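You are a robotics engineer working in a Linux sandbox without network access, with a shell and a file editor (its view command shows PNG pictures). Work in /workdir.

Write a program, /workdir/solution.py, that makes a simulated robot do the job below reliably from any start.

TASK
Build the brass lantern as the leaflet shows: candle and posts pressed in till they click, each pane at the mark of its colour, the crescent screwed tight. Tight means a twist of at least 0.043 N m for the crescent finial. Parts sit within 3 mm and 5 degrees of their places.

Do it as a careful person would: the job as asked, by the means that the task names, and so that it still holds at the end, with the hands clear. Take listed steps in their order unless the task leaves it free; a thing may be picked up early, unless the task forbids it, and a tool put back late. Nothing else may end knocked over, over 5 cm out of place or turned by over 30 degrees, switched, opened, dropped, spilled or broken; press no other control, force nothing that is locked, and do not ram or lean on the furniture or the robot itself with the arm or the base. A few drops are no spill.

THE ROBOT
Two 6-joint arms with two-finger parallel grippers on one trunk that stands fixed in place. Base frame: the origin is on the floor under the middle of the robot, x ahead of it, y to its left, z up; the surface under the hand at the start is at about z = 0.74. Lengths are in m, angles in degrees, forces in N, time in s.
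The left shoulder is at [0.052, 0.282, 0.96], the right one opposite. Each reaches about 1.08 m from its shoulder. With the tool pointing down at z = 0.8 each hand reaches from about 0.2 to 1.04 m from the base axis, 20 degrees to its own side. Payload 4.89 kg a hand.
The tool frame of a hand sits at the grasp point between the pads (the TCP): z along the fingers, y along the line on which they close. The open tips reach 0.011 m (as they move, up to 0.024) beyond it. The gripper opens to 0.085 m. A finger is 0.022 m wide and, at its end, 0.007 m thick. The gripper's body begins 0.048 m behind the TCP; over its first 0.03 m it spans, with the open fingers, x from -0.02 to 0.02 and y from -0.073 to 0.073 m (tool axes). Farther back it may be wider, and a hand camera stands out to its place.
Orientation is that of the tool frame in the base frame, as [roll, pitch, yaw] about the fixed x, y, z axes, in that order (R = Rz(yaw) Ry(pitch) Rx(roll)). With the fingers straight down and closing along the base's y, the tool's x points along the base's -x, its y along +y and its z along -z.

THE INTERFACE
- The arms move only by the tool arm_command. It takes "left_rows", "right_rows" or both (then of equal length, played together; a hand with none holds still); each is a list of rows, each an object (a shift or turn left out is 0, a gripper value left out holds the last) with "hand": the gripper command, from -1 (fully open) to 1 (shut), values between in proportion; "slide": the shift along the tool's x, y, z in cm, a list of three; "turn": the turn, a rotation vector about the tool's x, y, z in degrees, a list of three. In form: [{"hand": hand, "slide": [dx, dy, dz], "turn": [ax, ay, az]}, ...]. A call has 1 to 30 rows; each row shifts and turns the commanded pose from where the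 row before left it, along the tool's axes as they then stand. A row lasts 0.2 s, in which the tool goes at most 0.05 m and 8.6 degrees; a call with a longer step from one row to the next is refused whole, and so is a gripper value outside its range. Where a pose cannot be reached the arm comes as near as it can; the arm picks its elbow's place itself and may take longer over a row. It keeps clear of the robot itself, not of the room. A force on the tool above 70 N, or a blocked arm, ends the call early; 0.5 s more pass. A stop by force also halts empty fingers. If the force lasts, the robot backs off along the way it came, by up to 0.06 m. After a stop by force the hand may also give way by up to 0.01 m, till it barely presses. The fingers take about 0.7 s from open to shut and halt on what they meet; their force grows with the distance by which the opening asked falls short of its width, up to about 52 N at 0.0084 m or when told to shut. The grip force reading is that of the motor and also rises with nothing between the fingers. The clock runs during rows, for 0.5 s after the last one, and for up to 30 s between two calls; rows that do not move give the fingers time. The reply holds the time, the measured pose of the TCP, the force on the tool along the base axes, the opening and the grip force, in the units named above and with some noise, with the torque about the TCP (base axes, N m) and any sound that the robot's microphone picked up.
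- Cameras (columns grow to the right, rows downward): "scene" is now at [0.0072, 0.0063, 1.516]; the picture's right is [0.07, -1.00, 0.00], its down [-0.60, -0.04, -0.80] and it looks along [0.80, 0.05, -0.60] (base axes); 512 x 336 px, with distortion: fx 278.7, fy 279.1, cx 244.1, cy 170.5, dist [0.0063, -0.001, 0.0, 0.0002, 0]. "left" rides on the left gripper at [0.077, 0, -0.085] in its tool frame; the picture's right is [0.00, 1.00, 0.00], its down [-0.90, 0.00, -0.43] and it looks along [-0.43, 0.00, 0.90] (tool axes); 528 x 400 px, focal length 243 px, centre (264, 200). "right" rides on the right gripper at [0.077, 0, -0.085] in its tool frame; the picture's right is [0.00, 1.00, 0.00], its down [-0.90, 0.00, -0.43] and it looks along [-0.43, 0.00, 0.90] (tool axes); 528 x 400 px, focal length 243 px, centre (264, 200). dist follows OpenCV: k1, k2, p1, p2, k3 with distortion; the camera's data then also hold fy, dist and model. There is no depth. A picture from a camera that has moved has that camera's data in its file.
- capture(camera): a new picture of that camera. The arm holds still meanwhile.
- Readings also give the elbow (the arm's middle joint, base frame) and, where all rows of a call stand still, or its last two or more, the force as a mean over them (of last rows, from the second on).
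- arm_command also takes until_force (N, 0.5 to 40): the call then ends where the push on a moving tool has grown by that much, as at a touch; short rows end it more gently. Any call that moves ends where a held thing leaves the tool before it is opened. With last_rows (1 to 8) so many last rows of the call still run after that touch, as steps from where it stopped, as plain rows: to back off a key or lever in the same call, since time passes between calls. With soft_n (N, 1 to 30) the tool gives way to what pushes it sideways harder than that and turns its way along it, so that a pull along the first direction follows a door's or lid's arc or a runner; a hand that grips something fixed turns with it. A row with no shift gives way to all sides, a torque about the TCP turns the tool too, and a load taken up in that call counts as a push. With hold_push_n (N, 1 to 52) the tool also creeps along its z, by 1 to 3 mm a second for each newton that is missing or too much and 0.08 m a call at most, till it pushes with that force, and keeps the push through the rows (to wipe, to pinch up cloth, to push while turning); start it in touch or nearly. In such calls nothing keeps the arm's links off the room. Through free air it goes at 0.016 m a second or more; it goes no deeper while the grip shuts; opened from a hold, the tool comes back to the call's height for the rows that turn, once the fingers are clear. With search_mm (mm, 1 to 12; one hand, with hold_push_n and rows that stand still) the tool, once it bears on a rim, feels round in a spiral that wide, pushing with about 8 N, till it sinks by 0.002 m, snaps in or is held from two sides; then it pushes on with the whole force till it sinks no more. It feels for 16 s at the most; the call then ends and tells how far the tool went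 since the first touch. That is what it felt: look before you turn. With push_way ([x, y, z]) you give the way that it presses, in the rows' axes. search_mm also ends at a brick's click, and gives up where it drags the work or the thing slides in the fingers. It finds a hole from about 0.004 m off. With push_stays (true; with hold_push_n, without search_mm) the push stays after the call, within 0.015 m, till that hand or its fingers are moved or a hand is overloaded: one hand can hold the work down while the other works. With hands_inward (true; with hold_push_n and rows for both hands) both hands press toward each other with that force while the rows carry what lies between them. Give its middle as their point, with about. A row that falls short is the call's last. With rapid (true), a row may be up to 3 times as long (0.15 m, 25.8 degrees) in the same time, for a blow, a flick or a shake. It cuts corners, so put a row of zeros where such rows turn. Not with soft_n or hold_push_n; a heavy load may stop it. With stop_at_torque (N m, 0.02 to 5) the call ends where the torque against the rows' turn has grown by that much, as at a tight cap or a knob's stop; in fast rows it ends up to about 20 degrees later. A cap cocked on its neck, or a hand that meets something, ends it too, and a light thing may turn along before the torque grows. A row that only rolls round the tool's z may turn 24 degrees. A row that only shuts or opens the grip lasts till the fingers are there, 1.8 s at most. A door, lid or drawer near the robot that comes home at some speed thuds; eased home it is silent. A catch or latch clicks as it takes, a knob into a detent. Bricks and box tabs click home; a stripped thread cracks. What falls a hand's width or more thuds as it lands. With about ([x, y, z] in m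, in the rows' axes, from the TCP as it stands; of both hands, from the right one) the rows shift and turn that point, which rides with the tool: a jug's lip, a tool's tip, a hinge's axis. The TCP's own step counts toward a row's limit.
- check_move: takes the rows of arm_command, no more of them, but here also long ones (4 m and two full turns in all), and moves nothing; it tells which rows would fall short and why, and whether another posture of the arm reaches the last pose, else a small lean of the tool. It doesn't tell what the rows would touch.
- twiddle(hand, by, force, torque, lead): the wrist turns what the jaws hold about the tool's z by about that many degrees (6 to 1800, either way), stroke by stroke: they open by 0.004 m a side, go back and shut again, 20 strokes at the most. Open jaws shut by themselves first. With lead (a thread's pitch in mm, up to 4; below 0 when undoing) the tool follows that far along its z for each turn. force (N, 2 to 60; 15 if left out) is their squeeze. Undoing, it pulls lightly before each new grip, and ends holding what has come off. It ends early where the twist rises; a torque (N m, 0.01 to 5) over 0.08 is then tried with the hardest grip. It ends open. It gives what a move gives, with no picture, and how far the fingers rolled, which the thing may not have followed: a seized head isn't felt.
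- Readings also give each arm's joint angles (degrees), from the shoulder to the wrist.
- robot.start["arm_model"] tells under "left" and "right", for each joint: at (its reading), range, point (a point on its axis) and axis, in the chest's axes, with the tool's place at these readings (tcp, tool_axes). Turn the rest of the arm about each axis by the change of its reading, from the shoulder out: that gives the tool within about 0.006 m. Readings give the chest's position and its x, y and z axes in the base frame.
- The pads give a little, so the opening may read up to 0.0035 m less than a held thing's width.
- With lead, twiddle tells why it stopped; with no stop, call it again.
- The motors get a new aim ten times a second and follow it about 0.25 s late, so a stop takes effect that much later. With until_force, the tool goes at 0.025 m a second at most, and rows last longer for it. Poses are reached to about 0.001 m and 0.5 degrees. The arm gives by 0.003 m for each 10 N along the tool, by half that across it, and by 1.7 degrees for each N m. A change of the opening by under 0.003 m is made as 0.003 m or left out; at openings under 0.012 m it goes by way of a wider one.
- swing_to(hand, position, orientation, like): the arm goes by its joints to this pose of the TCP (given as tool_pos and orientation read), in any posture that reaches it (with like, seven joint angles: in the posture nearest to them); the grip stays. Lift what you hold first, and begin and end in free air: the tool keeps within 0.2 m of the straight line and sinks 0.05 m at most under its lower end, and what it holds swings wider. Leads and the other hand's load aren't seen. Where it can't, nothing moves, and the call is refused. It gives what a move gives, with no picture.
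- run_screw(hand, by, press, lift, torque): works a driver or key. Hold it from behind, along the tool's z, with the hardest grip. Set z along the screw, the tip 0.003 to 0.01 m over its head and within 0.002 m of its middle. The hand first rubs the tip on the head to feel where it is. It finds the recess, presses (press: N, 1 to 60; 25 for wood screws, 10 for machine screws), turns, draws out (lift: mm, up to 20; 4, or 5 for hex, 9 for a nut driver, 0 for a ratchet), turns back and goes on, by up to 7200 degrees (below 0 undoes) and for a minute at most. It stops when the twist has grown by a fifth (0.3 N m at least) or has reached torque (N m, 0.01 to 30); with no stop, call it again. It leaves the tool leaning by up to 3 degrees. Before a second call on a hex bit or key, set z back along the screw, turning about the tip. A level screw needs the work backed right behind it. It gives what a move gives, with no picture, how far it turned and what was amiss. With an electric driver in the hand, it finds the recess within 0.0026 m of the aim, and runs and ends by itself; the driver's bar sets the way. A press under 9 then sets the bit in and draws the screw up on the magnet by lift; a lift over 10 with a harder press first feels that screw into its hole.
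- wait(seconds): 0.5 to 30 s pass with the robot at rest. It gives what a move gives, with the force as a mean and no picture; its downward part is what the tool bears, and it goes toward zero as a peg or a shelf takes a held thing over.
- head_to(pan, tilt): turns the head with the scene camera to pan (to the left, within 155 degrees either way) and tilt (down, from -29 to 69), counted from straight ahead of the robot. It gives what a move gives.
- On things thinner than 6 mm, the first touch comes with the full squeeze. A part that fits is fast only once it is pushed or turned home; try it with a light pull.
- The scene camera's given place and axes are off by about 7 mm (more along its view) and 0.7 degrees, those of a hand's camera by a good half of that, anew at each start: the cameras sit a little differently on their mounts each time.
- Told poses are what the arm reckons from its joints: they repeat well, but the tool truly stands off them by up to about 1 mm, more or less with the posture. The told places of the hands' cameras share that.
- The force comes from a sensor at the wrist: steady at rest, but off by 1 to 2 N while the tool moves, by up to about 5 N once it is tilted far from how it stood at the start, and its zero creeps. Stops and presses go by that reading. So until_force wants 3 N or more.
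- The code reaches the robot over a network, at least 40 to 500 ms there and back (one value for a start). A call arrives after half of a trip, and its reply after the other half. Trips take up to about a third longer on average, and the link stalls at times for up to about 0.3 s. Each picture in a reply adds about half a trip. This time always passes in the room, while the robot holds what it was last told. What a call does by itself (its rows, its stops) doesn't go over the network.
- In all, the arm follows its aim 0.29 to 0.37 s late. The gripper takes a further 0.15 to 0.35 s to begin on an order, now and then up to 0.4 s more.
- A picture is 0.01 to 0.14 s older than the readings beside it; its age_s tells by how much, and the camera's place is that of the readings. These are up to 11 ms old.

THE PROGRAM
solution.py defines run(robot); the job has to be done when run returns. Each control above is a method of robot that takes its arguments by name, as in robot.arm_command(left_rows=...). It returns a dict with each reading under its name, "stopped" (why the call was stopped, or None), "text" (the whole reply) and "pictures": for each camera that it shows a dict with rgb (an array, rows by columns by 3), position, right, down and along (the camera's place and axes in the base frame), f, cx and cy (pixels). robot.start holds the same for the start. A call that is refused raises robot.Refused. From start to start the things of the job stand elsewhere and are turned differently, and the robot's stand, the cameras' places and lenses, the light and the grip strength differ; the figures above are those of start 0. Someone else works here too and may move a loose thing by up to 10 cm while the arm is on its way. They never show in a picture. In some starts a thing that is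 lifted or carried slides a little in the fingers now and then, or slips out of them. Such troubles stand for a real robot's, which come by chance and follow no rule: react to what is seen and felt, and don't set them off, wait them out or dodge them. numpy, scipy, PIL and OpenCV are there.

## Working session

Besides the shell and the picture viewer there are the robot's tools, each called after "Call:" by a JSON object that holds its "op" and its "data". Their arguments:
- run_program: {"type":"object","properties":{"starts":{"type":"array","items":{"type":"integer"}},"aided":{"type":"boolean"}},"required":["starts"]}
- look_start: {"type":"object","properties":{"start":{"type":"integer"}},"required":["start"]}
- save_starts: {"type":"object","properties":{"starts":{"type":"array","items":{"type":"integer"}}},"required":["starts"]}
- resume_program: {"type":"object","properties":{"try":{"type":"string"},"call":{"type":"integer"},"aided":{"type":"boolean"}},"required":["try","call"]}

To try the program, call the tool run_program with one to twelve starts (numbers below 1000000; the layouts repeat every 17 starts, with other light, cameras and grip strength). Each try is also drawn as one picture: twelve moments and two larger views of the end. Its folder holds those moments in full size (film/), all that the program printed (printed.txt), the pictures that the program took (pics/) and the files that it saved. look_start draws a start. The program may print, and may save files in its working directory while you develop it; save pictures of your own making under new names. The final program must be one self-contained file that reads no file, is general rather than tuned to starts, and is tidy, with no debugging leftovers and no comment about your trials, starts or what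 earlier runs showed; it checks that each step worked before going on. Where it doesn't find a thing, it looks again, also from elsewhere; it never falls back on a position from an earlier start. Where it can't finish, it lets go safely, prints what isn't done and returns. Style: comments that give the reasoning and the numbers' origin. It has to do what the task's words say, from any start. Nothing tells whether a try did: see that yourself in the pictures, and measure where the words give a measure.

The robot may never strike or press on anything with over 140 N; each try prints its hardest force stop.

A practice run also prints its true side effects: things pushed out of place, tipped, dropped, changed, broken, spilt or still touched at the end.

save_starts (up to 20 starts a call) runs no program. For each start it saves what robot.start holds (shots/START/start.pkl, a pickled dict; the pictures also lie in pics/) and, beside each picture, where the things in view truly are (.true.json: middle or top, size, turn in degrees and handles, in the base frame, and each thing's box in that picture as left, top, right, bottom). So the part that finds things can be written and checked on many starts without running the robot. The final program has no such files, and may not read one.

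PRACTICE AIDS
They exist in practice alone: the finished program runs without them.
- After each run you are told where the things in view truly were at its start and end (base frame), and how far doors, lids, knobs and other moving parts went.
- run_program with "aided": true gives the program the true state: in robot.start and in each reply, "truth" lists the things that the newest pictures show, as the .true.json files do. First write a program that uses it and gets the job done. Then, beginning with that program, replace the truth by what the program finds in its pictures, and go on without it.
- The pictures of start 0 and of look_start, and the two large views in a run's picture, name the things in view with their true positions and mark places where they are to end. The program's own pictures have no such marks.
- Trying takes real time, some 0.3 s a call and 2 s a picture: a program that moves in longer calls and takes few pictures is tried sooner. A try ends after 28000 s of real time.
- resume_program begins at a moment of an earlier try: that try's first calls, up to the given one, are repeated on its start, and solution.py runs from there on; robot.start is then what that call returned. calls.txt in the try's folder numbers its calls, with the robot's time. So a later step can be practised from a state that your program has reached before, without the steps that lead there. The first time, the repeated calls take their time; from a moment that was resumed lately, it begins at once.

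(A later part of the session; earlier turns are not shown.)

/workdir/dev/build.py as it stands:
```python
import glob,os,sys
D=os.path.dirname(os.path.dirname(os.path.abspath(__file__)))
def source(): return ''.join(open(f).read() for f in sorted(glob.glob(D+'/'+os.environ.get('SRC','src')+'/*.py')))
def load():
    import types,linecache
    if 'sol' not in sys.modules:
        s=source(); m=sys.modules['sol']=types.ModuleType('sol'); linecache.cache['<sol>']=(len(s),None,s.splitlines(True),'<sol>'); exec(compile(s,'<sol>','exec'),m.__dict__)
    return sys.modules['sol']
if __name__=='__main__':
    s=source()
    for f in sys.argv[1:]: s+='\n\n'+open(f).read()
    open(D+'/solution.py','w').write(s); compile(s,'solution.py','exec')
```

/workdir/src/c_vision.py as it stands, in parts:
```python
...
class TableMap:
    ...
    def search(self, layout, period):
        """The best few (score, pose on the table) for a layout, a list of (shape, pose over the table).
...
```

Call:
{"op": "resume_program", "data": {"try": "054_start256", "call": 607, "aided": true}}

```text
start 256: the program ran to its end; ended at 1535 s after 117 calls; force stops 0; side effects: none; picture: runs/062_start256/film.png
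truly, at the start (base frame, m): lantern base middle [0.861, 0.011, 0.754], turned -97.0 degrees; red pane middle [0.763, -0.146, 0.798], turned -90.0 degrees; green pane middle [0.827, -0.276, 0.798], turned -90.0 degrees; blue pane middle [0.763, -0.211, 0.798], turned -90.0 degrees; red pane middle [0.827, -0.211, 0.798], turned -90.0 degrees; green pane middle [0.763, -0.276, 0.798], turned -90.0 degrees; blue pane middle [0.827, -0.146, 0.798], turned -90.0 degrees; lantern crown middle [0.993, 0.222, 0.747], turned 84.0 degrees; lantern dome middle [1.027, -0.056, 0.781], turned 164.0 degrees; battery candle middle [0.778, 0.146, 0.758], turned -27.0 degrees; lantern post middle [0.816, 0.349, 0.806], turned -97.0 degrees; lantern post middle [0.809, 0.295, 0.806], turned -97.0 degrees; lantern post middle [0.802, 0.24, 0.806], turned -97.0 degrees; lantern post middle [0.871, 0.342, 0.806], turned -97.0 degrees; lantern post middle [0.864, 0.288, 0.806], turned -97.0 degrees; lantern post middle [0.858, 0.233, 0.806], turned -97.0 degrees
truly, at the end (base frame, m): lantern base middle [0.722, 0.018, 0.754], turned -98.0 degrees; red pane middle [0.702, 0.064, 0.802], turned -157.0 degrees; blue pane middle [0.752, 0.058, 0.802], turned -38.0 degrees; green pane middle [0.672, 0.024, 0.802], turned -98.0 degrees; blue pane middle [0.692, -0.022, 0.802], turned -37.0 degrees; lantern crown middle [0.721, 0.017, 0.855], turned 82.0 degrees; lantern dome middle [0.721, 0.017, 0.896], turned -160.0 degrees; lantern post middle [0.668, -0.005, 0.811], turned -99.0 degrees; lantern post middle [0.714, -0.04, 0.811], turned -99.0 degrees; lantern post middle [0.729, 0.075, 0.811], turned -128.0 degrees; lantern post middle [0.775, 0.04, 0.811], turned -127.0 degrees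; lantern post middle [0.676, 0.053, 0.811], turned -97.0 degrees; crescent finial middle [0.721, 0.017, 0.952], turned -7.0 degrees; grooved block middle [0.795, -0.211, 0.753], turned -90.0 degrees; drilled block middle [0.837, 0.291, 0.752], turned -97.0 degrees
[3] poised [723.5  16.9 984.8]
[8]   touch [723.4  10.  978.1] [0.1 0.2 1.3]
[14]   touch [723.   16.7 978.1] [0.6 0.5 2.4]
along False
[24]   touch [725.2  17.  978.2] [0.5 0.  2.7]
along False
[33]   touch [721.   17.3 975.4] [-0.3 -0.1  3. ]
along True
[39]   touch [721.2  17.4 975.5] [ 0.2 -0.2  2.4]
[40] threaded [('n dome', [0.723, 0.017, 0.896], 0), ('finial', [0.723, 0.017, 0.958], 0)]
[117] screwed [('n dome', [0.721, 0.017, 0.896], 0), ('finial', [0.721, 0.017, 0.952], 0)]
```

```bash
cd /workdir; grep -E "along|tight" runs/062*/log.txt; echo "OFF=(1.5,0); TILT=6; SCREW=True" > /tmp/t.py; python dev/build.py dev/rec.py dev/goon_stud.py /tmp/t.py
```

```text
[19 1331s]   along? False rise 2.5 [('n dome', [0.722, 0.016, 0.896], 0), ('finial', [0.725, 0.016, 0.963], 0)]
[29 1342s]   along? False rise 1.5 [('n dome', [0.722, 0.016, 0.896], 0), ('finial', [0.727, 0.017, 0.962], 1)]
[37 1352s]   along? True rise 5.0 [('n dome', [0.723, 0.017, 0.901], 0), ('finial', [0.723, 0.017, 0.963], 0)]
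[113 1528s]  tight True 0.14 0.0 0.9694
```

Call:
{"op": "resume_program", "data": {"try": "054_start256", "call": 607, "aided": true}}

```text
start 256: the program ran to its end; ended at 1506 s after 99 calls; force stops 0; side effects: none; picture: runs/063_start256/film.png
truly, at the start (base frame, m): lantern base middle [0.861, 0.011, 0.754], turned -97.0 degrees; red pane middle [0.763, -0.146, 0.798], turned -90.0 degrees; green pane middle [0.827, -0.276, 0.798], turned -90.0 degrees; blue pane middle [0.763, -0.211, 0.798], turned -90.0 degrees; red pane middle [0.827, -0.211, 0.798], turned -90.0 degrees; green pane middle [0.763, -0.276, 0.798], turned -90.0 degrees; blue pane middle [0.827, -0.146, 0.798], turned -90.0 degrees; lantern crown middle [0.993, 0.222, 0.747], turned 84.0 degrees; lantern dome middle [1.027, -0.056, 0.781], turned 164.0 degrees; battery candle middle [0.778, 0.146, 0.758], turned -27.0 degrees; lantern post middle [0.816, 0.349, 0.806], turned -97.0 degrees; lantern post middle [0.809, 0.295, 0.806], turned -97.0 degrees; lantern post middle [0.802, 0.24, 0.806], turned -97.0 degrees; lantern post middle [0.871, 0.342, 0.806], turned -97.0 degrees; lantern post middle [0.864, 0.288, 0.806], turned -97.0 degrees; lantern post middle [0.858, 0.233, 0.806], turned -97.0 degrees
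truly, at the end (base frame, m): lantern base middle [0.722, 0.017, 0.754], turned -99.0 degrees; red pane middle [0.703, 0.064, 0.802], turned -158.0 degrees; blue pane middle [0.752, 0.057, 0.802], turned -38.0 degrees; green pane middle [0.672, 0.024, 0.802], turned -98.0 degrees; blue pane middle [0.691, -0.023, 0.802], turned -38.0 degrees; lantern crown middle [0.722, 0.017, 0.855], turned 81.0 degrees; lantern dome middle [0.722, 0.017, 0.896], turned -161.0 degrees; lantern post middle [0.668, -0.004, 0.811], turned -100.0 degrees; lantern post middle [0.713, -0.04, 0.811], turned -100.0 degrees; lantern post middle [0.73, 0.074, 0.811], turned -129.0 degrees; lantern post middle [0.776, 0.038, 0.811], turned -128.0 degrees; lantern post middle [0.676, 0.053, 0.811], turned -98.0 degrees; crescent finial middle [0.722, 0.017, 0.952], turned -7.0 degrees; grooved block middle [0.795, -0.211, 0.753], turned -90.0 degrees; drilled block middle [0.837, 0.291, 0.752], turned -97.0 degrees
[3] poised [729.3  16.9 984.2]
[8]   touch [729.    9.9 977.9] [ 0.8 -0.7  1.4]
[14]   touch [729.2  16.8 977.8] [ 0.3 -0.7  4.5]
along False
[24]   touch [731.6  16.4 977.7] [ 0.3 -0.2  3. ]
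along False
[34]   touch [726.5  16.6 975.9] [-0.8  1.   3.1]
[35] threaded [('n dome', [0.724, 0.017, 0.896], 1), ('finial', [0.725, 0.017, 0.958], 1)]
[99] screwed [('n dome', [0.722, 0.017, 0.896], 0), ('finial', [0.722, 0.017, 0.952], 0)]
```

```bash
cd /workdir; python dev/build.py; awk 'length>120' solution.py | wc -l; cp solution.py dev/solution_v17.py; cp -r src dev/src_v17; diff dev/solution_v16.py solution.py; python -m pyflakes solution.py 2>&1 | head
```

```text
0
551a552,566
> def came_along(thing, before, after, things):
>     """Whether a thing has moved with the camera between two views: then its fine detail has kept its place in the
>     picture. Only the detail is compared, as the exposure and the gleams on the brass change."""
>     def detail(view, pixels):
>         light = np.log(np.float32(view.rgb).mean(-1) + 8)
>         return sample(light - cv2.GaussianBlur(light, (0, 0), 2), pixels[None])[0]
> 
>     points = carry(thing.frame, thing.shape.skin)
>     pixels, depth = before.project(points)
>     points = points[before.shows(pixels, depth) & (before.cast(things, pixels)[0] > depth - 3 * MM)]
>     then, now = before.project(points)[0], after.project(points)[0]
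>     _, if_carried, if_left = np.corrcoef([detail(before, then), detail(after, then), detail(after, now)])[0]
>     return if_carried > if_left
> 
> 
1795a1811,1813
> # The same for the stud, in the tool's frame (mm). The nut is known worst along the pads, where it can swing.
> STUD_FEELS = [(0, 0), (2.2, 0), (-2.2, 0), (1.1, 1.9), (-1.1, 1.9), (-1.1, -1.9), (1.1, -1.9), (4.4, 0), (-4.4, 0),
>               (3.3, 1.9), (3.3, -1.9), (-3.3, -1.9), (-3.3, 1.9)]
2085c2103,2104
<         in the hand is known to. So the top is felt first with the nut's flat underside, half way out to its edge."""
---
>         in the hand is known to. So the top is felt first with the nut's flat underside, half way out to its edge.
>         A nut that has taken the thread holds the dome, so after what feels like a miss the camera has to agree."""
2093a2113,2115
>         def clear_of_stud(tool):
>             return shift(z=top + 5 * MM - tool[2, 3]) @ tool  # a dome lifted by this is still in its 7.5 mm seat
> 
2095,2100c2117,2127
<         cell.glide(arm, shift(z=0.004) @ arm.tool)
<         if touch(shift(z=arm.tool[2, 3] - poised[2, 3]) @ poised) > top - 1.2 * MM:
<             cell.command(arm, STILL, hold_push_n=3, search_mm=6)
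<         if arm.tool[2, 3] > top - 1.2 * MM:
<             cell.glide(arm, shift(z=0.025) @ arm.tool, 0.004)
<             raise Trouble("the finial didn't find the stud")
---
>         cell.glide(arm, clear_of_stud(arm.tool))
>         for x, y in STUD_FEELS if top > poised[2, 3] - 0.02 else ():
>             if 1.2 * MM < top - touch(clear_of_stud(poised @ shift(x * MM, y * MM))) < 4.5 * MM:  # deeper is beside it
>                 return
>             before = cell.look(arm)
>             cell.trim(arm, clear_of_stud(arm.tool), arm.in_hand[:3, 3])
>             if came_along(self.finder.loose["dome"], before, cell.look(arm), cell.things):
>                 touch(arm.tool)
>                 return
>         cell.glide(arm, shift(z=0.012) @ poised, 0.004)
>         raise Trouble("the finial didn't find the stud")
python3.13: No module named pyflakes
```

Call:
{"op": "run_program", "data": {"starts": [257,258,259,260,261,262,263,264,265,266,267,268], "aided": false}}

```text
start 257: the program ran to its end; ended at 1680 s after 794 calls; force stops 0; side effects: none; picture: runs/064_start257/film.png
truly, at the start (base frame, m): lantern base middle [0.843, -0.029, 0.754], turned -114.0 degrees; red pane middle [0.888, -0.204, 0.798], turned -82.0 degrees; green pane middle [0.969, -0.324, 0.798], turned -82.0 degrees; blue pane middle [0.897, -0.269, 0.798], turned -82.0 degrees; red pane middle [0.96, -0.26, 0.798], turned -82.0 degrees; green pane middle [0.906, -0.333, 0.798], turned -82.0 degrees; blue pane middle [0.952, -0.196, 0.798], turned -82.0 degrees; lantern crown middle [1.016, 0.137, 0.747], turned -87.0 degrees; lantern dome middle [1.003, -0.039, 0.781], turned -98.0 degrees; battery candle middle [0.855, 0.162, 0.758], turned -85.0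 degrees; lantern post middle [0.845, 0.368, 0.806], turned -80.0 degrees; lantern post middle [0.854, 0.314, 0.806], turned -80.0 degrees; lantern post middle [0.864, 0.259, 0.806], turned -80.0 degrees; lantern post middle [0.9, 0.378, 0.806], turned -80.0 degrees; lantern post middle [0.91, 0.324, 0.806], turned -80.0 degrees; lantern post middle [0.919, 0.269, 0.806], turned -80.0 degrees
truly, at the end (base frame, m): lantern base middle [0.745, 0.059, 0.754], turned -114.0 degrees; red pane middle [0.748, 0.01, 0.802], turned 6.0 degrees; green pane middle [0.699, 0.08, 0.802], turned 66.0 degrees; blue pane middle [0.703, 0.031, 0.802], turned -55.0 degrees; lantern crown middle [0.745, 0.06, 0.855], turned -55.0 degrees; lantern dome middle [0.745, 0.06, 0.896], turned -117.0 degrees; battery candle middle [0.745, 0.059, 0.784], turned 132.0 degrees; lantern post middle [0.721, 0.007, 0.811], turned -96.0 degrees; lantern post middle [0.687, 0.054, 0.811], turned -115.0 degrees; lantern post middle [0.778, 0.012, 0.811], turned -83.0 degrees; lantern post middle [0.711, 0.107, 0.811], turned -117.0 degrees; crescent finial middle [0.745, 0.06, 0.952], turned -57.0 degrees; drilled block middle [0.882, 0.319, 0.752], turned -80.0 degrees
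Done: base.
Done: candle.
Trying again: the post slipped out of the left hand.
Done: posts.
Trying again: the pane had to be moved to where it can be gripped well.
Trying again: the pane had to be moved to where it can be gripped well.
Trying again: the pane had to be moved to where it can be gripped well.
Done: panes.
Done: crown.
Done: dome.
Done: finial.

start 258: the program ran to its end; ended at 1774 s after 764 calls; force stops 0; side effects: none; picture: runs/064_start258/film.png
truly, at the start (base frame, m): lantern base middle [0.91, -0.183, 0.754], turned 81.0 degrees; red pane middle [0.89, -0.376, 0.798], turned -111.0 degrees; green pane middle [0.904, -0.52, 0.798], turned -111.0 degrees; blue pane middle [0.867, -0.436, 0.798], turned -111.0 degrees; red pane middle [0.927, -0.459, 0.798], turned -111.0 degrees; green pane middle [0.844, -0.497, 0.798], turned -111.0 degrees; blue pane middle [0.95, -0.398, 0.798], turned -111.0 degrees; lantern crown middle [0.989, 0.031, 0.747], turned -94.0 degrees; lantern dome middle [1.056, -0.123, 0.781], turned 84.0 degrees; battery candle middle [0.697, -0.098, 0.758], turned -121.0 degrees; lantern post middle [0.785, 0.188, 0.806], turned -93.0 degrees; lantern post middle [0.783, 0.133, 0.806], turned -93.0 degrees; lantern post middle [0.78, 0.078, 0.806], turned -93.0 degrees; lantern post middle [0.841, 0.186, 0.806], turned -93.0 degrees; lantern post middle [0.839, 0.131, 0.806], turned -93.0 degrees; lantern post middle [0.836, 0.076, 0.806], turned -93.0 degrees
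truly, at the end (base frame, m): lantern base middle [0.627, -0.071, 0.754], turned 79.0 degrees; red pane middle [0.611, -0.023, 0.802], turned -161.0 degrees; blue pane middle [0.659, -0.034, 0.802], turned -41.0 degrees; red pane middle [0.642, -0.119, 0.802], turned -161.0 degrees; green pane middle [0.575, -0.061, 0.802], turned -101.0 degrees; blue pane middle [0.594, -0.109, 0.802], turned -41.0 degrees; lantern crown middle [0.627, -0.071, 0.855], turned -102.0 degrees; lantern dome middle [0.627, -0.071, 0.896], turned 76.0 degrees; battery candle middle [0.627, -0.071, 0.784], turned -36.0 degrees; lantern post middle [0.583, -0.032, 0.811], turned -130.0 degrees; lantern post middle [0.615, -0.128, 0.811], turned -71.0 degrees; lantern post middle [0.572, -0.089, 0.811], turned -71.0 degrees; lantern post middle [0.682, -0.052, 0.811], turned -100.0 degrees; lantern post middle [0.638, -0.014, 0.811], turned -103.0 degrees; lantern post middle [0.67, -0.109, 0.811], turned -101.0 degrees; crescent finial middle [0.627, -0.071, 0.952], turned -14.0 degrees
Done: base.
Done: candle.
Done: posts.
Done: panes.
Done: crown.
Done: dome.
Trying again: the finial slipped out of the left hand.
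Done: finial.

start 259: the program ran to its end; ended at 1512 s after 737 calls; force stops 0; side effects: none; picture: runs/064_start259/film.png
truly, at the start (base frame, m): lantern base middle [0.761, -0.079, 0.754], turned -72.0 degrees; red pane middle [0.769, -0.248, 0.798], turned -79.0 degrees; green pane middle [0.857, -0.362, 0.798], turned -79.0 degrees; blue pane middle [0.782, -0.311, 0.798], turned -79.0 degrees; red pane middle [0.845, -0.299, 0.798], turned -79.0 degrees; green pane middle [0.795, -0.375, 0.798], turned -79.0 degrees; blue pane middle [0.832, -0.235, 0.798], turned -79.0 degrees; lantern crown middle [0.952, 0.185, 0.747], turned -101.0 degrees; lantern dome middle [0.98, -0.07, 0.781], turned -46.0 degrees; battery candle middle [0.789, 0.114, 0.758], turned -165.0 degrees; lantern post middle [0.73, 0.296, 0.806], turned -67.0 degrees; lantern post middle [0.751, 0.245, 0.806], turned -67.0 degrees; lantern post middle [0.772, 0.194, 0.806], turned -67.0 degrees; lantern post middle [0.782, 0.317, 0.806], turned -67.0 degrees; lantern post middle [0.803, 0.267, 0.806], turned -67.0 degrees; lantern post middle [0.824, 0.216, 0.806], turned -67.0 degrees
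truly, at the end (base frame, m): lantern base middle [0.744, -0.045, 0.754], turned -73.0 degrees; red pane middle [0.707, -0.012, 0.802], turned -133.0 degrees; green pane middle [0.694, -0.062, 0.802], turned -73.0 degrees; blue pane middle [0.733, -0.094, 0.802], turned -13.0 degrees; lantern crown middle [0.744, -0.045, 0.855], turned -74.0 degrees; lantern dome middle [0.744, -0.045, 0.896], turned -76.0 degrees; battery candle middle [0.744, -0.045, 0.784], turned 106.0 degrees; lantern post middle [0.761, -0.101, 0.811], turned -131.0 degrees; lantern post middle [0.705, -0.088, 0.811], turned -133.0 degrees; lantern post middle [0.688, -0.033, 0.811], turned -131.0 degrees; lantern post middle [0.727, 0.01, 0.811], turned -69.0 degrees; crescent finial middle [0.744, -0.045, 0.952], turned -75.0 degrees; drilled block middle [0.777, 0.256, 0.752], turned -67.0 degrees; grooved block middle [0.813, -0.305, 0.753], turned -79.0 degrees
Done: base.
Done: candle.
Trying again: the post slipped out of the left hand.
Done: posts.
Done: panes.
Trying again: the crown isn't where it was.
Done: crown.
Trying again: the dome slipped out of the right hand.
Done: dome.
Done: finial.

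start 260: the program ran to its end; ended at 1303 s after 652 calls; force stops 0; side effects: none; picture: runs/064_start260/film.png
truly, at the start (base frame, m): lantern base middle [0.885, -0.07, 0.754], turned -90.0 degrees; red pane middle [0.778, -0.311, 0.798], turned -93.0 degrees; green pane middle [0.835, -0.445, 0.798], turned -93.0 degrees; blue pane middle [0.774, -0.376, 0.798], turned -93.0 degrees; red pane middle [0.838, -0.38, 0.798], turned -93.0 degrees; green pane middle [0.771, -0.441, 0.798], turned -93.0 degrees; blue pane middle [0.841, -0.315, 0.798], turned -93.0 degrees; lantern crown middle [1.017, 0.232, 0.747], turned -12.0 degrees; lantern dome middle [0.946, -0.403, 0.781], turned 149.0 degrees; battery candle middle [0.873, 0.065, 0.758], turned 50.0 degrees; lantern post middle [0.82, 0.323, 0.806], turned -107.0 degrees; lantern post middle [0.804, 0.27, 0.806], turned -107.0 degrees; lantern post middle [0.788, 0.218, 0.806], turned -107.0 degrees; lantern post middle [0.874, 0.306, 0.806], turned -107.0 degrees; lantern post middle [0.858, 0.254, 0.806], turned -107.0 degrees; lantern post middle [0.841, 0.201, 0.806], turned -107.0 degrees
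truly, at the end (base frame, m): lantern base middle [0.745, -0.067, 0.754], turned -91.0 degrees; red pane middle [0.72, -0.023, 0.802], turned -151.0 degrees; green pane middle [0.695, -0.067, 0.802], turned -90.0 degrees; blue pane middle [0.719, -0.11, 0.802], turned -31.0 degrees; lantern crown middle [0.745, -0.067, 0.855], turned 28.0 degrees; lantern dome middle [0.745, -0.067, 0.896], turned 146.0 degrees; battery candle middle [0.745, -0.067, 0.784], turned 119.0 degrees; lantern post middle [0.694, -0.095, 0.811], turned -120.0 degrees; lantern post middle [0.744, -0.125, 0.811], turned -89.0 degrees; lantern post middle [0.745, -0.009, 0.811], turned -120.0 degrees; lantern post middle [0.695, -0.037, 0.811], turned -121.0 degrees; crescent finial middle [0.745, -0.067, 0.952], turned -63.0 degrees; grooved block middle [0.806, -0.378, 0.753], turned -93.0 degrees; drilled block middle [0.831, 0.262, 0.752], turned -107.0 degrees
Done: base.
Done: candle.
Done: posts.
Done: panes.
Done: crown.
Done: dome.
Done: finial.

start 261: the program ran to its end; ended at 1443 s after 680 calls; force stops 0; side effects: none; picture: runs/064_start261/film.png
truly, at the start (base frame, m): lantern base middle [0.847, -0.048, 0.754], turned -178.0 degrees; red pane middle [0.778, -0.257, 0.798], turned -114.0 degrees; green pane middle [0.783, -0.402, 0.798], turned -114.0 degrees; blue pane middle [0.751, -0.317, 0.798], turned -114.0 degrees; red pane middle [0.81, -0.343, 0.798], turned -114.0 degrees; green pane middle [0.725, -0.376, 0.798], turned -114.0 degrees; blue pane middle [0.837, -0.284, 0.798], turned -114.0 degrees; lantern crown middle [0.981, 0.14, 0.747], turned -79.0 degrees; lantern dome middle [0.985, -0.341, 0.781], turned -98.0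 degrees; battery candle middle [0.753, 0.128, 0.758], turned -2.0 degrees; lantern post middle [0.724, 0.329, 0.806], turned -73.0 degrees; lantern post middle [0.74, 0.276, 0.806], turned -73.0 degrees; lantern post middle [0.756, 0.223, 0.806], turned -73.0 degrees; lantern post middle [0.777, 0.345, 0.806], turned -73.0 degrees; lantern post middle [0.793, 0.292, 0.806], turned -73.0 degrees; lantern post middle [0.81, 0.24, 0.806], turned -73.0 degrees
truly, at the end (base frame, m): lantern base middle [0.786, -0.001, 0.754], turned 174.0 degrees; green pane middle [0.781, -0.05, 0.802], turned -5.0 degrees; blue pane middle [0.746, 0.029, 0.802], turned -126.0 degrees; red pane middle [0.741, -0.023, 0.802], turned -65.0 degrees; lantern crown middle [0.786, -0.001, 0.855], turned -67.0 degrees; lantern dome middle [0.786, -0.001, 0.896], turned -69.0 degrees; lantern post middle [0.81, -0.054, 0.811], turned -96.0 degrees; lantern post middle [0.752, -0.048, 0.811], turned -96.0 degrees; lantern post middle [0.728, 0.004, 0.811], turned -95.0 degrees; lantern post middle [0.82, 0.046, 0.811], turned -96.0 degrees; lantern post middle [0.762, 0.052, 0.811], turned -96.0 degrees; crescent finial middle [0.786, -0.001, 0.952], turned -69.0 degrees; drilled block middle [0.767, 0.285, 0.752], turned -73.0 degrees; grooved block middle [0.781, -0.33, 0.753], turned -114.0 degrees
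Done: base.
Done: candle.
Done: posts.
Done: panes.
Done: crown.
Done: dome.
Done: finial.

start 262: the program ran to its end; ended at 1451 s after 708 calls; force stops 0; side effects: none; picture: runs/064_start262/film.png
truly, at the start (base frame, m): lantern base middle [0.913, -0.179, 0.754], turned -145.0 degrees; red pane middle [0.848, -0.368, 0.798], turned -90.0 degrees; green pane middle [0.912, -0.498, 0.798], turned -90.0 degrees; blue pane middle [0.848, -0.433, 0.798], turned -90.0 degrees; red pane middle [0.912, -0.433, 0.798], turned -90.0 degrees; green pane middle [0.848, -0.498, 0.798], turned -90.0 degrees; blue pane middle [0.912, -0.368, 0.798], turned -90.0 degrees; lantern crown middle [1.005, 0.018, 0.747], turned -90.0 degrees; lantern dome middle [0.734, -0.165, 0.781], turned -165.0 degrees; battery candle middle [0.897, 0.077, 0.758], turned -75.0 degrees; lantern post middle [0.73, 0.108, 0.806], turned -94.0 degrees; lantern post middle [0.727, 0.053, 0.806], turned -94.0 degrees; lantern post middle [0.724, -0.002, 0.806], turned -94.0 degrees; lantern post middle [0.786, 0.104, 0.806], turned -94.0 degrees; lantern post middle [0.783, 0.049, 0.806], turned -94.0 degrees; lantern post middle [0.779, -0.005, 0.806], turned -94.0 degrees
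truly, at the end (base frame, m): lantern base middle [0.702, -0.129, 0.754], turned -151.0 degrees; blue pane middle [0.652, -0.128, 0.802], turned -91.0 degrees; red pane middle [0.676, -0.172, 0.802], turned -31.0 degrees; green pane middle [0.677, -0.085, 0.802], turned -151.0 degrees; lantern crown middle [0.702, -0.128, 0.855], turned -92.0 degrees; lantern dome middle [0.702, -0.128, 0.896], turned -154.0 degrees; battery candle middle [0.702, -0.129, 0.784], turned 118.0 degrees; lantern post middle [0.651, -0.156, 0.811], turned -90.0 degrees; lantern post middle [0.7, -0.187, 0.811], turned -105.0 degrees; lantern post middle [0.703, -0.071, 0.811], turned -120.0 degrees; lantern post middle [0.652, -0.098, 0.811], turned -123.0 degrees; crescent finial middle [0.702, -0.128, 0.952], turned -64.0 degrees; grooved block middle [0.88, -0.433, 0.753], turned -90.0 degrees; drilled block middle [0.755, 0.051, 0.752], turned -94.0 degrees
Done: base.
Done: candle.
Done: posts.
Done: panes.
Done: crown.
Done: dome.
Done: finial.

start 263: the program ran to its end; ended at 1470 s after 663 calls; force stops 0; side effects: none; picture: runs/064_start263/film.png
truly, at the start (base frame, m): lantern base middle [0.882, -0.037, 0.754], turned 102.0 degrees; red pane middle [0.782, -0.187, 0.798], turned -98.0 degrees; green pane middle [0.828, -0.324, 0.798], turned -98.0 degrees; blue pane middle [0.773, -0.251, 0.798], turned -98.0 degrees; red pane middle [0.837, -0.26, 0.798], turned -98.0 degrees; green pane middle [0.765, -0.316, 0.798], turned -98.0 degrees; blue pane middle [0.845, -0.195, 0.798], turned -98.0 degrees; lantern crown middle [1.019, 0.245, 0.747], turned -62.0 degrees; lantern dome middle [0.983, -0.313, 0.781], turned 118.0 degrees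; battery candle middle [0.77, 0.147, 0.758], turned -74.0 degrees; lantern post middle [0.744, 0.339, 0.806], turned -57.0 degrees; lantern post middle [0.774, 0.293, 0.806], turned -57.0 degrees; lantern post middle [0.804, 0.247, 0.806], turned -57.0 degrees; lantern post middle [0.791, 0.369, 0.806], turned -57.0 degrees; lantern post middle [0.821, 0.323, 0.806], turned -57.0 degrees; lantern post middle [0.851, 0.278, 0.806], turned -57.0 degrees
truly, at the end (base frame, m): lantern base middle [0.786, -0.004, 0.754], turned 98.0 degrees; red pane middle [0.755, 0.036, 0.802], turned -142.0 degrees; green pane middle [0.737, -0.011, 0.802], turned -82.0 degrees; blue pane middle [0.767, -0.05, 0.802], turned 157.0 degrees; lantern crown middle [0.786, -0.004, 0.855], turned -83.0 degrees; lantern dome middle [0.786, -0.004, 0.896], turned 155.0 degrees; battery candle middle [0.786, -0.004, 0.784], turned 98.0 degrees; lantern post middle [0.794, -0.061, 0.811], turned -50.0 degrees; lantern post middle [0.74, -0.039, 0.811], turned -54.0 degrees; lantern post middle [0.733, 0.018, 0.811], turned -82.0 degrees; lantern post middle [0.84, -0.026, 0.811], turned -48.0 degrees; lantern post middle [0.778, 0.054, 0.811], turned -82.0 degrees; crescent finial middle [0.786, -0.004, 0.952], turned -56.0 degrees; drilled block middle [0.797, 0.308, 0.752], turned -57.0 degrees; grooved block middle [0.805, -0.255, 0.753], turned -98.0 degrees
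Done: base.
Done: candle.
Done: posts.
Done: panes.
Done: crown.
Done: dome.
Trying again: the finial has shifted in the right hand.
Done: finial.

start 264: the program ran to its end; ended at 1657 s after 723 calls; force stops 0; side effects: none; picture: runs/064_start264/film.png
truly, at the start (base frame, m): lantern base middle [0.855, -0.048, 0.754], turned -83.0 degrees; red pane middle [0.86, -0.206, 0.798], turned -115.0 degrees; green pane middle [0.864, -0.351, 0.798], turned -115.0 degrees; blue pane middle [0.833, -0.265, 0.798], turned -115.0 degrees; red pane middle [0.891, -0.292, 0.798], turned -115.0 degrees; green pane middle [0.806, -0.325, 0.798], turned -115.0 degrees; blue pane middle [0.918, -0.233, 0.798], turned -115.0 degrees; lantern crown middle [1.026, 0.109, 0.747], turned -93.0 degrees; lantern dome middle [1.019, -0.072, 0.781], turned -23.0 degrees; battery candle middle [0.754, 0.094, 0.758], turned 50.0 degrees; lantern post middle [0.853, 0.342, 0.806], turned -85.0 degrees; lantern post middle [0.858, 0.287, 0.806], turned -85.0 degrees; lantern post middle [0.863, 0.233, 0.806], turned -85.0 degrees; lantern post middle [0.909, 0.347, 0.806], turned -85.0 degrees; lantern post middle [0.914, 0.292, 0.806], turned -85.0 degrees; lantern post middle [0.919, 0.238, 0.806], turned -85.0 degrees
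truly, at the end (base frame, m): lantern base middle [0.723, -0.088, 0.754], turned -83.0 degrees; red pane middle [0.692, -0.048, 0.802], turned -143.0 degrees; blue pane middle [0.742, -0.041, 0.802], turned 157.0 degrees; green pane middle [0.673, -0.094, 0.802], turned -83.0 degrees; blue pane middle [0.702, -0.133, 0.802], turned -23.0 degrees; lantern crown middle [0.723, -0.088, 0.855], turned -84.0 degrees; lantern dome middle [0.723, -0.088, 0.896], turned -26.0 degrees; lantern post middle [0.676, -0.122, 0.811], turned -173.0 degrees; lantern post middle [0.73, -0.145, 0.811], turned -110.0 degrees; lantern post middle [0.669, -0.065, 0.811], turned -117.0 degrees; lantern post middle [0.716, -0.03, 0.811], turned -114.0 degrees; lantern post middle [0.769, -0.053, 0.811], turned -96.0 degrees; crescent finial middle [0.723, -0.088, 0.952], turned -27.0 degrees; grooved block middle [0.862, -0.279, 0.753], turned -115.0 degrees; drilled block middle [0.886, 0.29, 0.752], turned -85.0 degrees
Done: base.
Trying again: the candle isn't where it was.
Done: candle.
Trying again: the post slipped out of the left hand.
Done: posts.
Done: panes.
Done: crown.
Done: dome.
Trying again: the right hand missed the finial.
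Done: finial.

start 265: the program ran to its end; ended at 1443 s after 751 calls; force stops 0; side effects: none; picture: runs/064_start265/film.png
truly, at the start (base frame, m): lantern base middle [0.844, -0.032, 0.754], turned 177.0 degrees; red pane middle [0.862, -0.18, 0.798], turned -89.0 degrees; green pane middle [0.929, -0.309, 0.798], turned -89.0 degrees; blue pane middle [0.863, -0.245, 0.798], turned -89.0 degrees; red pane middle [0.927, -0.244, 0.798], turned -89.0 degrees; green pane middle [0.865, -0.31, 0.798], turned -89.0 degrees; blue pane middle [0.926, -0.179, 0.798], turned -89.0 degrees; lantern crown middle [1.009, 0.162, 0.747], turned -78.0 degrees; lantern dome middle [1.027, -0.048, 0.781], turned -63.0 degrees; battery candle middle [0.873, 0.121, 0.758], turned 109.0 degrees; lantern post middle [0.814, 0.361, 0.806], turned -90.0 degrees; lantern post middle [0.815, 0.306, 0.806], turned -90.0 degrees; lantern post middle [0.815, 0.251, 0.806], turned -90.0 degrees; lantern post middle [0.87, 0.362, 0.806], turned -90.0 degrees; lantern post middle [0.871, 0.307, 0.806], turned -90.0 degrees; lantern post middle [0.871, 0.252, 0.806], turned -90.0 degrees
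truly, at the end (base frame, m): lantern base middle [0.744, 0.018, 0.754], turned 177.0 degrees; red pane middle [0.699, -0.004, 0.802], turned -63.0 degrees; green pane middle [0.741, -0.032, 0.802], turned -3.0 degrees; blue pane middle [0.702, 0.046, 0.802], turned -123.0 degrees; lantern crown middle [0.744, 0.018, 0.855], turned -64.0 degrees; lantern dome middle [0.744, 0.018, 0.896], turned -66.0 degrees; battery candle middle [0.744, 0.018, 0.784], turned 102.0 degrees; lantern post middle [0.712, -0.03, 0.811], turned -154.0 degrees; lantern post middle [0.77, -0.034, 0.811], turned -155.0 degrees; lantern post middle [0.686, 0.022, 0.811], turned -124.0 degrees; lantern post middle [0.718, 0.07, 0.811], turned -124.0 degrees; lantern post middle [0.776, 0.067, 0.811], turned -94.0 degrees; crescent finial middle [0.744, 0.018, 0.952], turned -65.0 degrees; drilled block middle [0.843, 0.306, 0.752], turned -90.0 degrees; grooved block middle [0.896, -0.245, 0.753], turned -89.0 degrees
Done: base.
Trying again: the candle isn't where it was.
Done: candle.
Done: posts.
Done: panes.
Done: crown.
Done: dome.
Trying again: the finial slipped out of the right hand.
Done: finial.

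start 266: the program ran to its end; ended at 1378 s after 663 calls; force stops 0; side effects: none; picture: runs/064_start266/film.png
truly, at the start (base frame, m): lantern base middle [0.769, 0.04, 0.754], turned -56.0 degrees; red pane middle [0.825, -0.126, 0.798], turned -87.0 degrees; green pane middle [0.896, -0.252, 0.798], turned -87.0 degrees; blue pane middle [0.829, -0.191, 0.798], turned -87.0 degrees; red pane middle [0.893, -0.187, 0.798], turned -87.0 degrees; green pane middle [0.832, -0.256, 0.798], turned -87.0 degrees; blue pane middle [0.889, -0.123, 0.798], turned -87.0 degrees; lantern crown middle [0.997, 0.251, 0.747], turned -89.0 degrees; lantern dome middle [1.012, -0.125, 0.781], turned 151.0 degrees; battery candle middle [0.865, 0.242, 0.758], turned 94.0 degrees; lantern post middle [0.837, 0.451, 0.806], turned -99.0 degrees; lantern post middle [0.828, 0.396, 0.806], turned -99.0 degrees; lantern post middle [0.819, 0.342, 0.806], turned -99.0 degrees; lantern post middle [0.892, 0.442, 0.806], turned -99.0 degrees; lantern post middle [0.883, 0.387, 0.806], turned -99.0 degrees; lantern post middle [0.875, 0.333, 0.806], turned -99.0 degrees
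truly, at the end (base frame, m): lantern base middle [0.725, 0.082, 0.754], turned -59.0 degrees; red pane middle [0.681, 0.106, 0.802], turned -119.0 degrees; green pane middle [0.682, 0.056, 0.802], turned -59.0 degrees; blue pane middle [0.725, 0.032, 0.802], turned 1.0 degrees; lantern crown middle [0.725, 0.081, 0.855], turned -60.0 degrees; lantern dome middle [0.725, 0.081, 0.896], turned 178.0 degrees; lantern post middle [0.667, 0.081, 0.811], turned -119.0 degrees; lantern post middle [0.754, 0.032, 0.811], turned -121.0 degrees; lantern post middle [0.696, 0.031, 0.811], turned -119.0 degrees; lantern post middle [0.753, 0.132, 0.811], turned -119.0 degrees; lantern post middle [0.695, 0.132, 0.811], turned -119.0 degrees; crescent finial middle [0.725, 0.081, 0.952], turned -62.0 degrees; drilled block middle [0.856, 0.392, 0.752], turned -99.0 degrees; grooved block middle [0.861, -0.189, 0.753], turned -87.0 degrees
Done: base.
Done: candle.
Done: posts.
Done: panes.
Done: crown.
Done: dome.
Done: finial.

start 267: the program ran to its end; ended at 1906 s after 853 calls; force stops 0; side effects: none; picture: runs/064_start267/film.png
truly, at the start (base frame, m): lantern base middle [0.885, -0.02, 0.754], turned -90.0 degrees; red pane middle [0.846, -0.174, 0.798], turned -109.0 degrees; green pane middle [0.865, -0.318, 0.798], turned -109.0 degrees; blue pane middle [0.825, -0.236, 0.798], turned -109.0 degrees; red pane middle [0.886, -0.256, 0.798], turned -109.0 degrees; green pane middle [0.804, -0.297, 0.798], turned -109.0 degrees; blue pane middle [0.907, -0.195, 0.798], turned -109.0 degrees; lantern crown middle [1.013, 0.113, 0.747], turned -93.0 degrees; lantern dome middle [1.027, -0.194, 0.781], turned 3.0 degrees; battery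 candle middle [0.756, 0.118, 0.758], turned -16.0 degrees; lantern post middle [0.907, 0.364, 0.806], turned -100.0 degrees; lantern post middle [0.898, 0.31, 0.806], turned -100.0 degrees; lantern post middle [0.888, 0.256, 0.806], turned -100.0 degrees; lantern post middle [0.962, 0.354, 0.806], turned -100.0 degrees; lantern post middle [0.953, 0.3, 0.806], turned -100.0 degrees; lantern post middle [0.943, 0.246, 0.806], turned -100.0 degrees
truly, at the end (base frame, m): lantern base middle [0.723, -0.046, 0.754], turned -93.0 degrees; red pane middle [0.7, -0.002, 0.802], turned -152.0 degrees; blue pane middle [0.751, -0.004, 0.802], turned -33.0 degrees; red pane middle [0.745, -0.091, 0.802], turned -153.0 degrees; green pane middle [0.673, -0.045, 0.802], turned -92.0 degrees; blue pane middle [0.695, -0.089, 0.802], turned -33.0 degrees; lantern crown middle [0.723, -0.046, 0.855], turned -154.0 degrees; lantern dome middle [0.723, -0.046, 0.896], turned 24.0 degrees; battery candle middle [0.723, -0.046, 0.784], turned 9.0 degrees; lantern post middle [0.674, -0.015, 0.811], turned -123.0 degrees; lantern post middle [0.72, -0.104, 0.811], turned -78.0 degrees; lantern post middle [0.671, -0.073, 0.811], turned -92.0 degrees; lantern post middle [0.774, -0.02, 0.811], turned -134.0 degrees; lantern post middle [0.725, 0.011, 0.811], turned -136.0 degrees; lantern post middle [0.772, -0.078, 0.811], turned -124.0 degrees; crescent finial middle [0.723, -0.046, 0.952], turned -36.0 degrees
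Trying again: the finial isn't where it was.
Done: base.
Done: candle.
Done: posts.
Trying again: the pane slipped out of the right hand.
Trying again: the pane slipped out of the right hand.
Trying again: the pane slipped out of the left hand.
Done: panes.
Trying again: the crown slipped out of the left hand.
Done: crown.
Done: dome.
Done: finial.

start 268: the program ran to its end; ended at 1351 s after 696 calls; force stops 0; side effects: none; picture: runs/064_start268/film.png
truly, at the start (base frame, m): lantern base middle [0.857, 0.011, 0.754], turned -86.0 degrees; red pane middle [0.794, -0.228, 0.798], turned -77.0 degrees; green pane middle [0.885, -0.34, 0.798], turned -77.0 degrees; blue pane middle [0.809, -0.291, 0.798], turned -77.0 degrees; red pane middle [0.871, -0.277, 0.798], turned -77.0 degrees; green pane middle [0.823, -0.354, 0.798], turned -77.0 degrees; blue pane middle [0.857, -0.213, 0.798], turned -77.0 degrees; lantern crown middle [0.989, 0.194, 0.747], turned -81.0 degrees; lantern dome middle [0.994, -0.137, 0.781], turned 94.0 degrees; battery candle middle [0.692, 0.068, 0.758], turned 28.0 degrees; lantern post middle [0.79, 0.374, 0.806], turned -98.0 degrees; lantern post middle [0.782, 0.32, 0.806], turned -98.0 degrees; lantern post middle [0.774, 0.266, 0.806], turned -98.0 degrees; lantern post middle [0.846, 0.366, 0.806], turned -98.0 degrees; lantern post middle [0.838, 0.312, 0.806], turned -98.0 degrees; lantern post middle [0.83, 0.257, 0.806], turned -98.0 degrees
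truly, at the end (base frame, m): lantern base middle [0.745, 0.017, 0.754], turned -87.0 degrees; red pane middle [0.717, 0.059, 0.802], turned -147.0 degrees; green pane middle [0.795, 0.019, 0.802], turned -86.0 degrees; red pane middle [0.774, -0.024, 0.802], turned 33.0 degrees; green pane middle [0.695, 0.013, 0.802], turned -87.0 degrees; blue pane middle [0.723, -0.027, 0.802], turned -27.0 degrees; lantern crown middle [0.745, 0.017, 0.855], turned -88.0 degrees; lantern dome middle [0.745, 0.017, 0.896], turned 90.0 degrees; battery candle middle [0.745, 0.017, 0.784], turned 104.0 degrees; lantern post middle [0.797, -0.009, 0.811], turned -116.0 degrees; lantern post middle [0.697, -0.015, 0.811], turned -117.0 degrees; lantern post middle [0.749, -0.041, 0.811], turned -116.0 degrees; lantern post middle [0.742, 0.075, 0.811], turned -117.0 degrees; lantern post middle [0.693, 0.043, 0.811], turned -116.0 degrees; crescent finial middle [0.745, 0.017, 0.952], turned -59.0 degrees; drilled block middle [0.81, 0.316, 0.752], turned -98.0 degrees
Done: base.
Done: candle.
Done: posts.
Done: panes.
Done: crown.
Done: dome.
Done: finial.
```

```bash
cd /workdir; cat > dev/ends2.py <<'E'
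# ends2.py NNN start:x,y ... : per run, the last picture from above that still shows the candle with all panes in, the side view beside it, and the end
import sys,glob,re,json,numpy as np
from PIL import Image,ImageDraw
W=195; S=Image.new('RGB',(W*8,(W+110)*3))
for k,a in enumerate(sys.argv[2:]):
    s,xy=a.split(':'); x,y,*e=map(float,xy.split(',')); D=f'/workdir/runs/{sys.argv[1]}_start{s}'
    P=sorted(glob.glob(D+'/pics/*.png'),key=lambda p:int(re.search(r'/(\d+)_[a-z]+.png',p)[1])); P=[p for p in P if 'scene' not in p]
    num=lambda p:int(re.search(r'/(\d+)_[a-z]+.png',p)[1])
    def crop(p,z,r):
        c=json.load(open(p[:-3]+'json')); d=np.array([x,y,z])-c['position']; w=d@c['along']; u,v=d@c['right']/w*243+264,d@c['down']/w*243+200; h=r/w*243
        return Image.open(p).convert('RGB').crop((int(u-h),int(v-h),int(u+h),int(v+h))).resize((W,W),Image.LANCZOS)
    def tcp(p):
        c=json.load(open(p[:-3]+'json')); r,d,al=(np.array(c[n]) for n in('right','down','along')); X=-.9*d-.43*al; Z=-.43*d+.9*al
        return np.array(c['position'])-.077*X+.085*Z
    # check pictures: a left then right pair with one hand backed off just over a pane's place
    pairs=[(a,b) for a,b in zip(P,P[1:]) if num(b)==num(a)+1 and 'left' in a and any(np.hypot(*(tcp(p)[:2]-[x,y]))<.085 and .88<tcp(p)[2]<.905 for p in(a,b))]
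    pair=pairs[-1-int(e[0] if e else 0)]
    for j,p in enumerate(pair): S.paste(crop(p,.8,.095),(k%4*2*W+j*W,k//4*(W+110)))
    f=Image.open(sorted(glob.glob(D+'/film/*'))[-1]).convert('RGB').crop((170,140,490,250)); S.paste(f,(k%4*2*W,k//4*(W+110)+W))
    ImageDraw.Draw(S).text((k%4*2*W+330,k//4*(W+110)+W+20),s+'\n%d'%num(pair[0]),fill='yellow')
S.save('/workdir/view/a.png')
E
python dev/ends2.py 064 257:0.745,0.059 258:0.627,-0.071 259:0.744,-0.045 260:0.745,-0.067 261:0.786,-0.001 262:0.702,-0.129 263:0.786,-0.004 264:0.723,-0.088 265:0.744,0.018 266:0.725,0.082 267:0.723,-0.046 268:0.745,0.017
```

```text
(no output)
```

View /workdir/view/a.png

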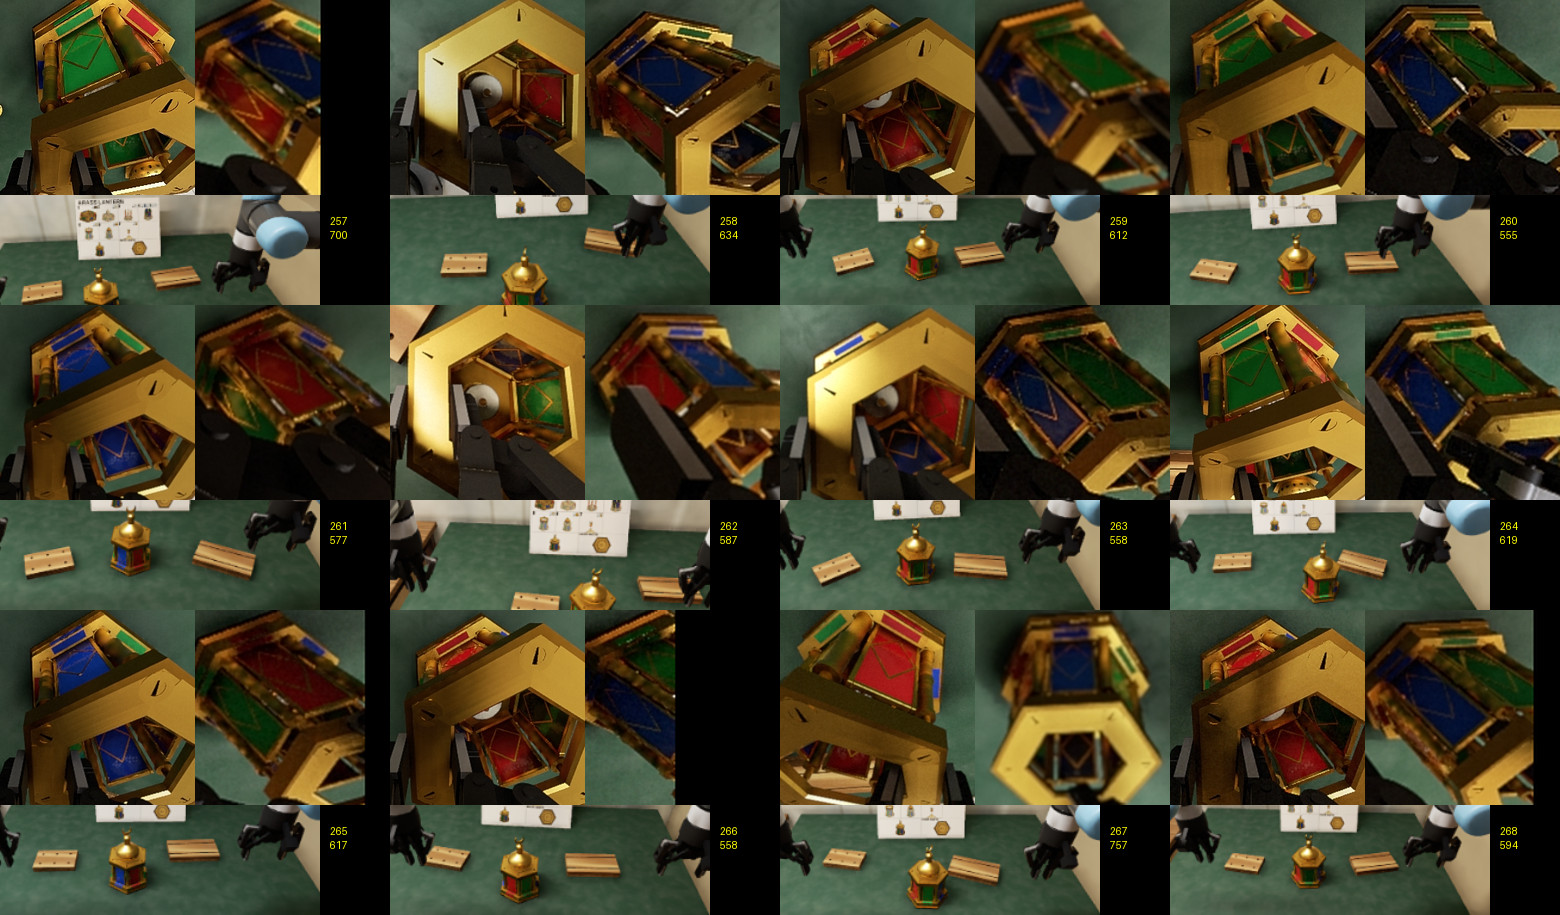

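```bash
cd /workdir && cmp solution.py dev/solution_v17.py && echo same && python -m py_compile solution.py && wc -l solution.py && grep -n -i -E "truth|open\(|pickle|imwrite|\.save\(|TODO|debug" solution.py | head
```

```text
same
2194 solution.py
```

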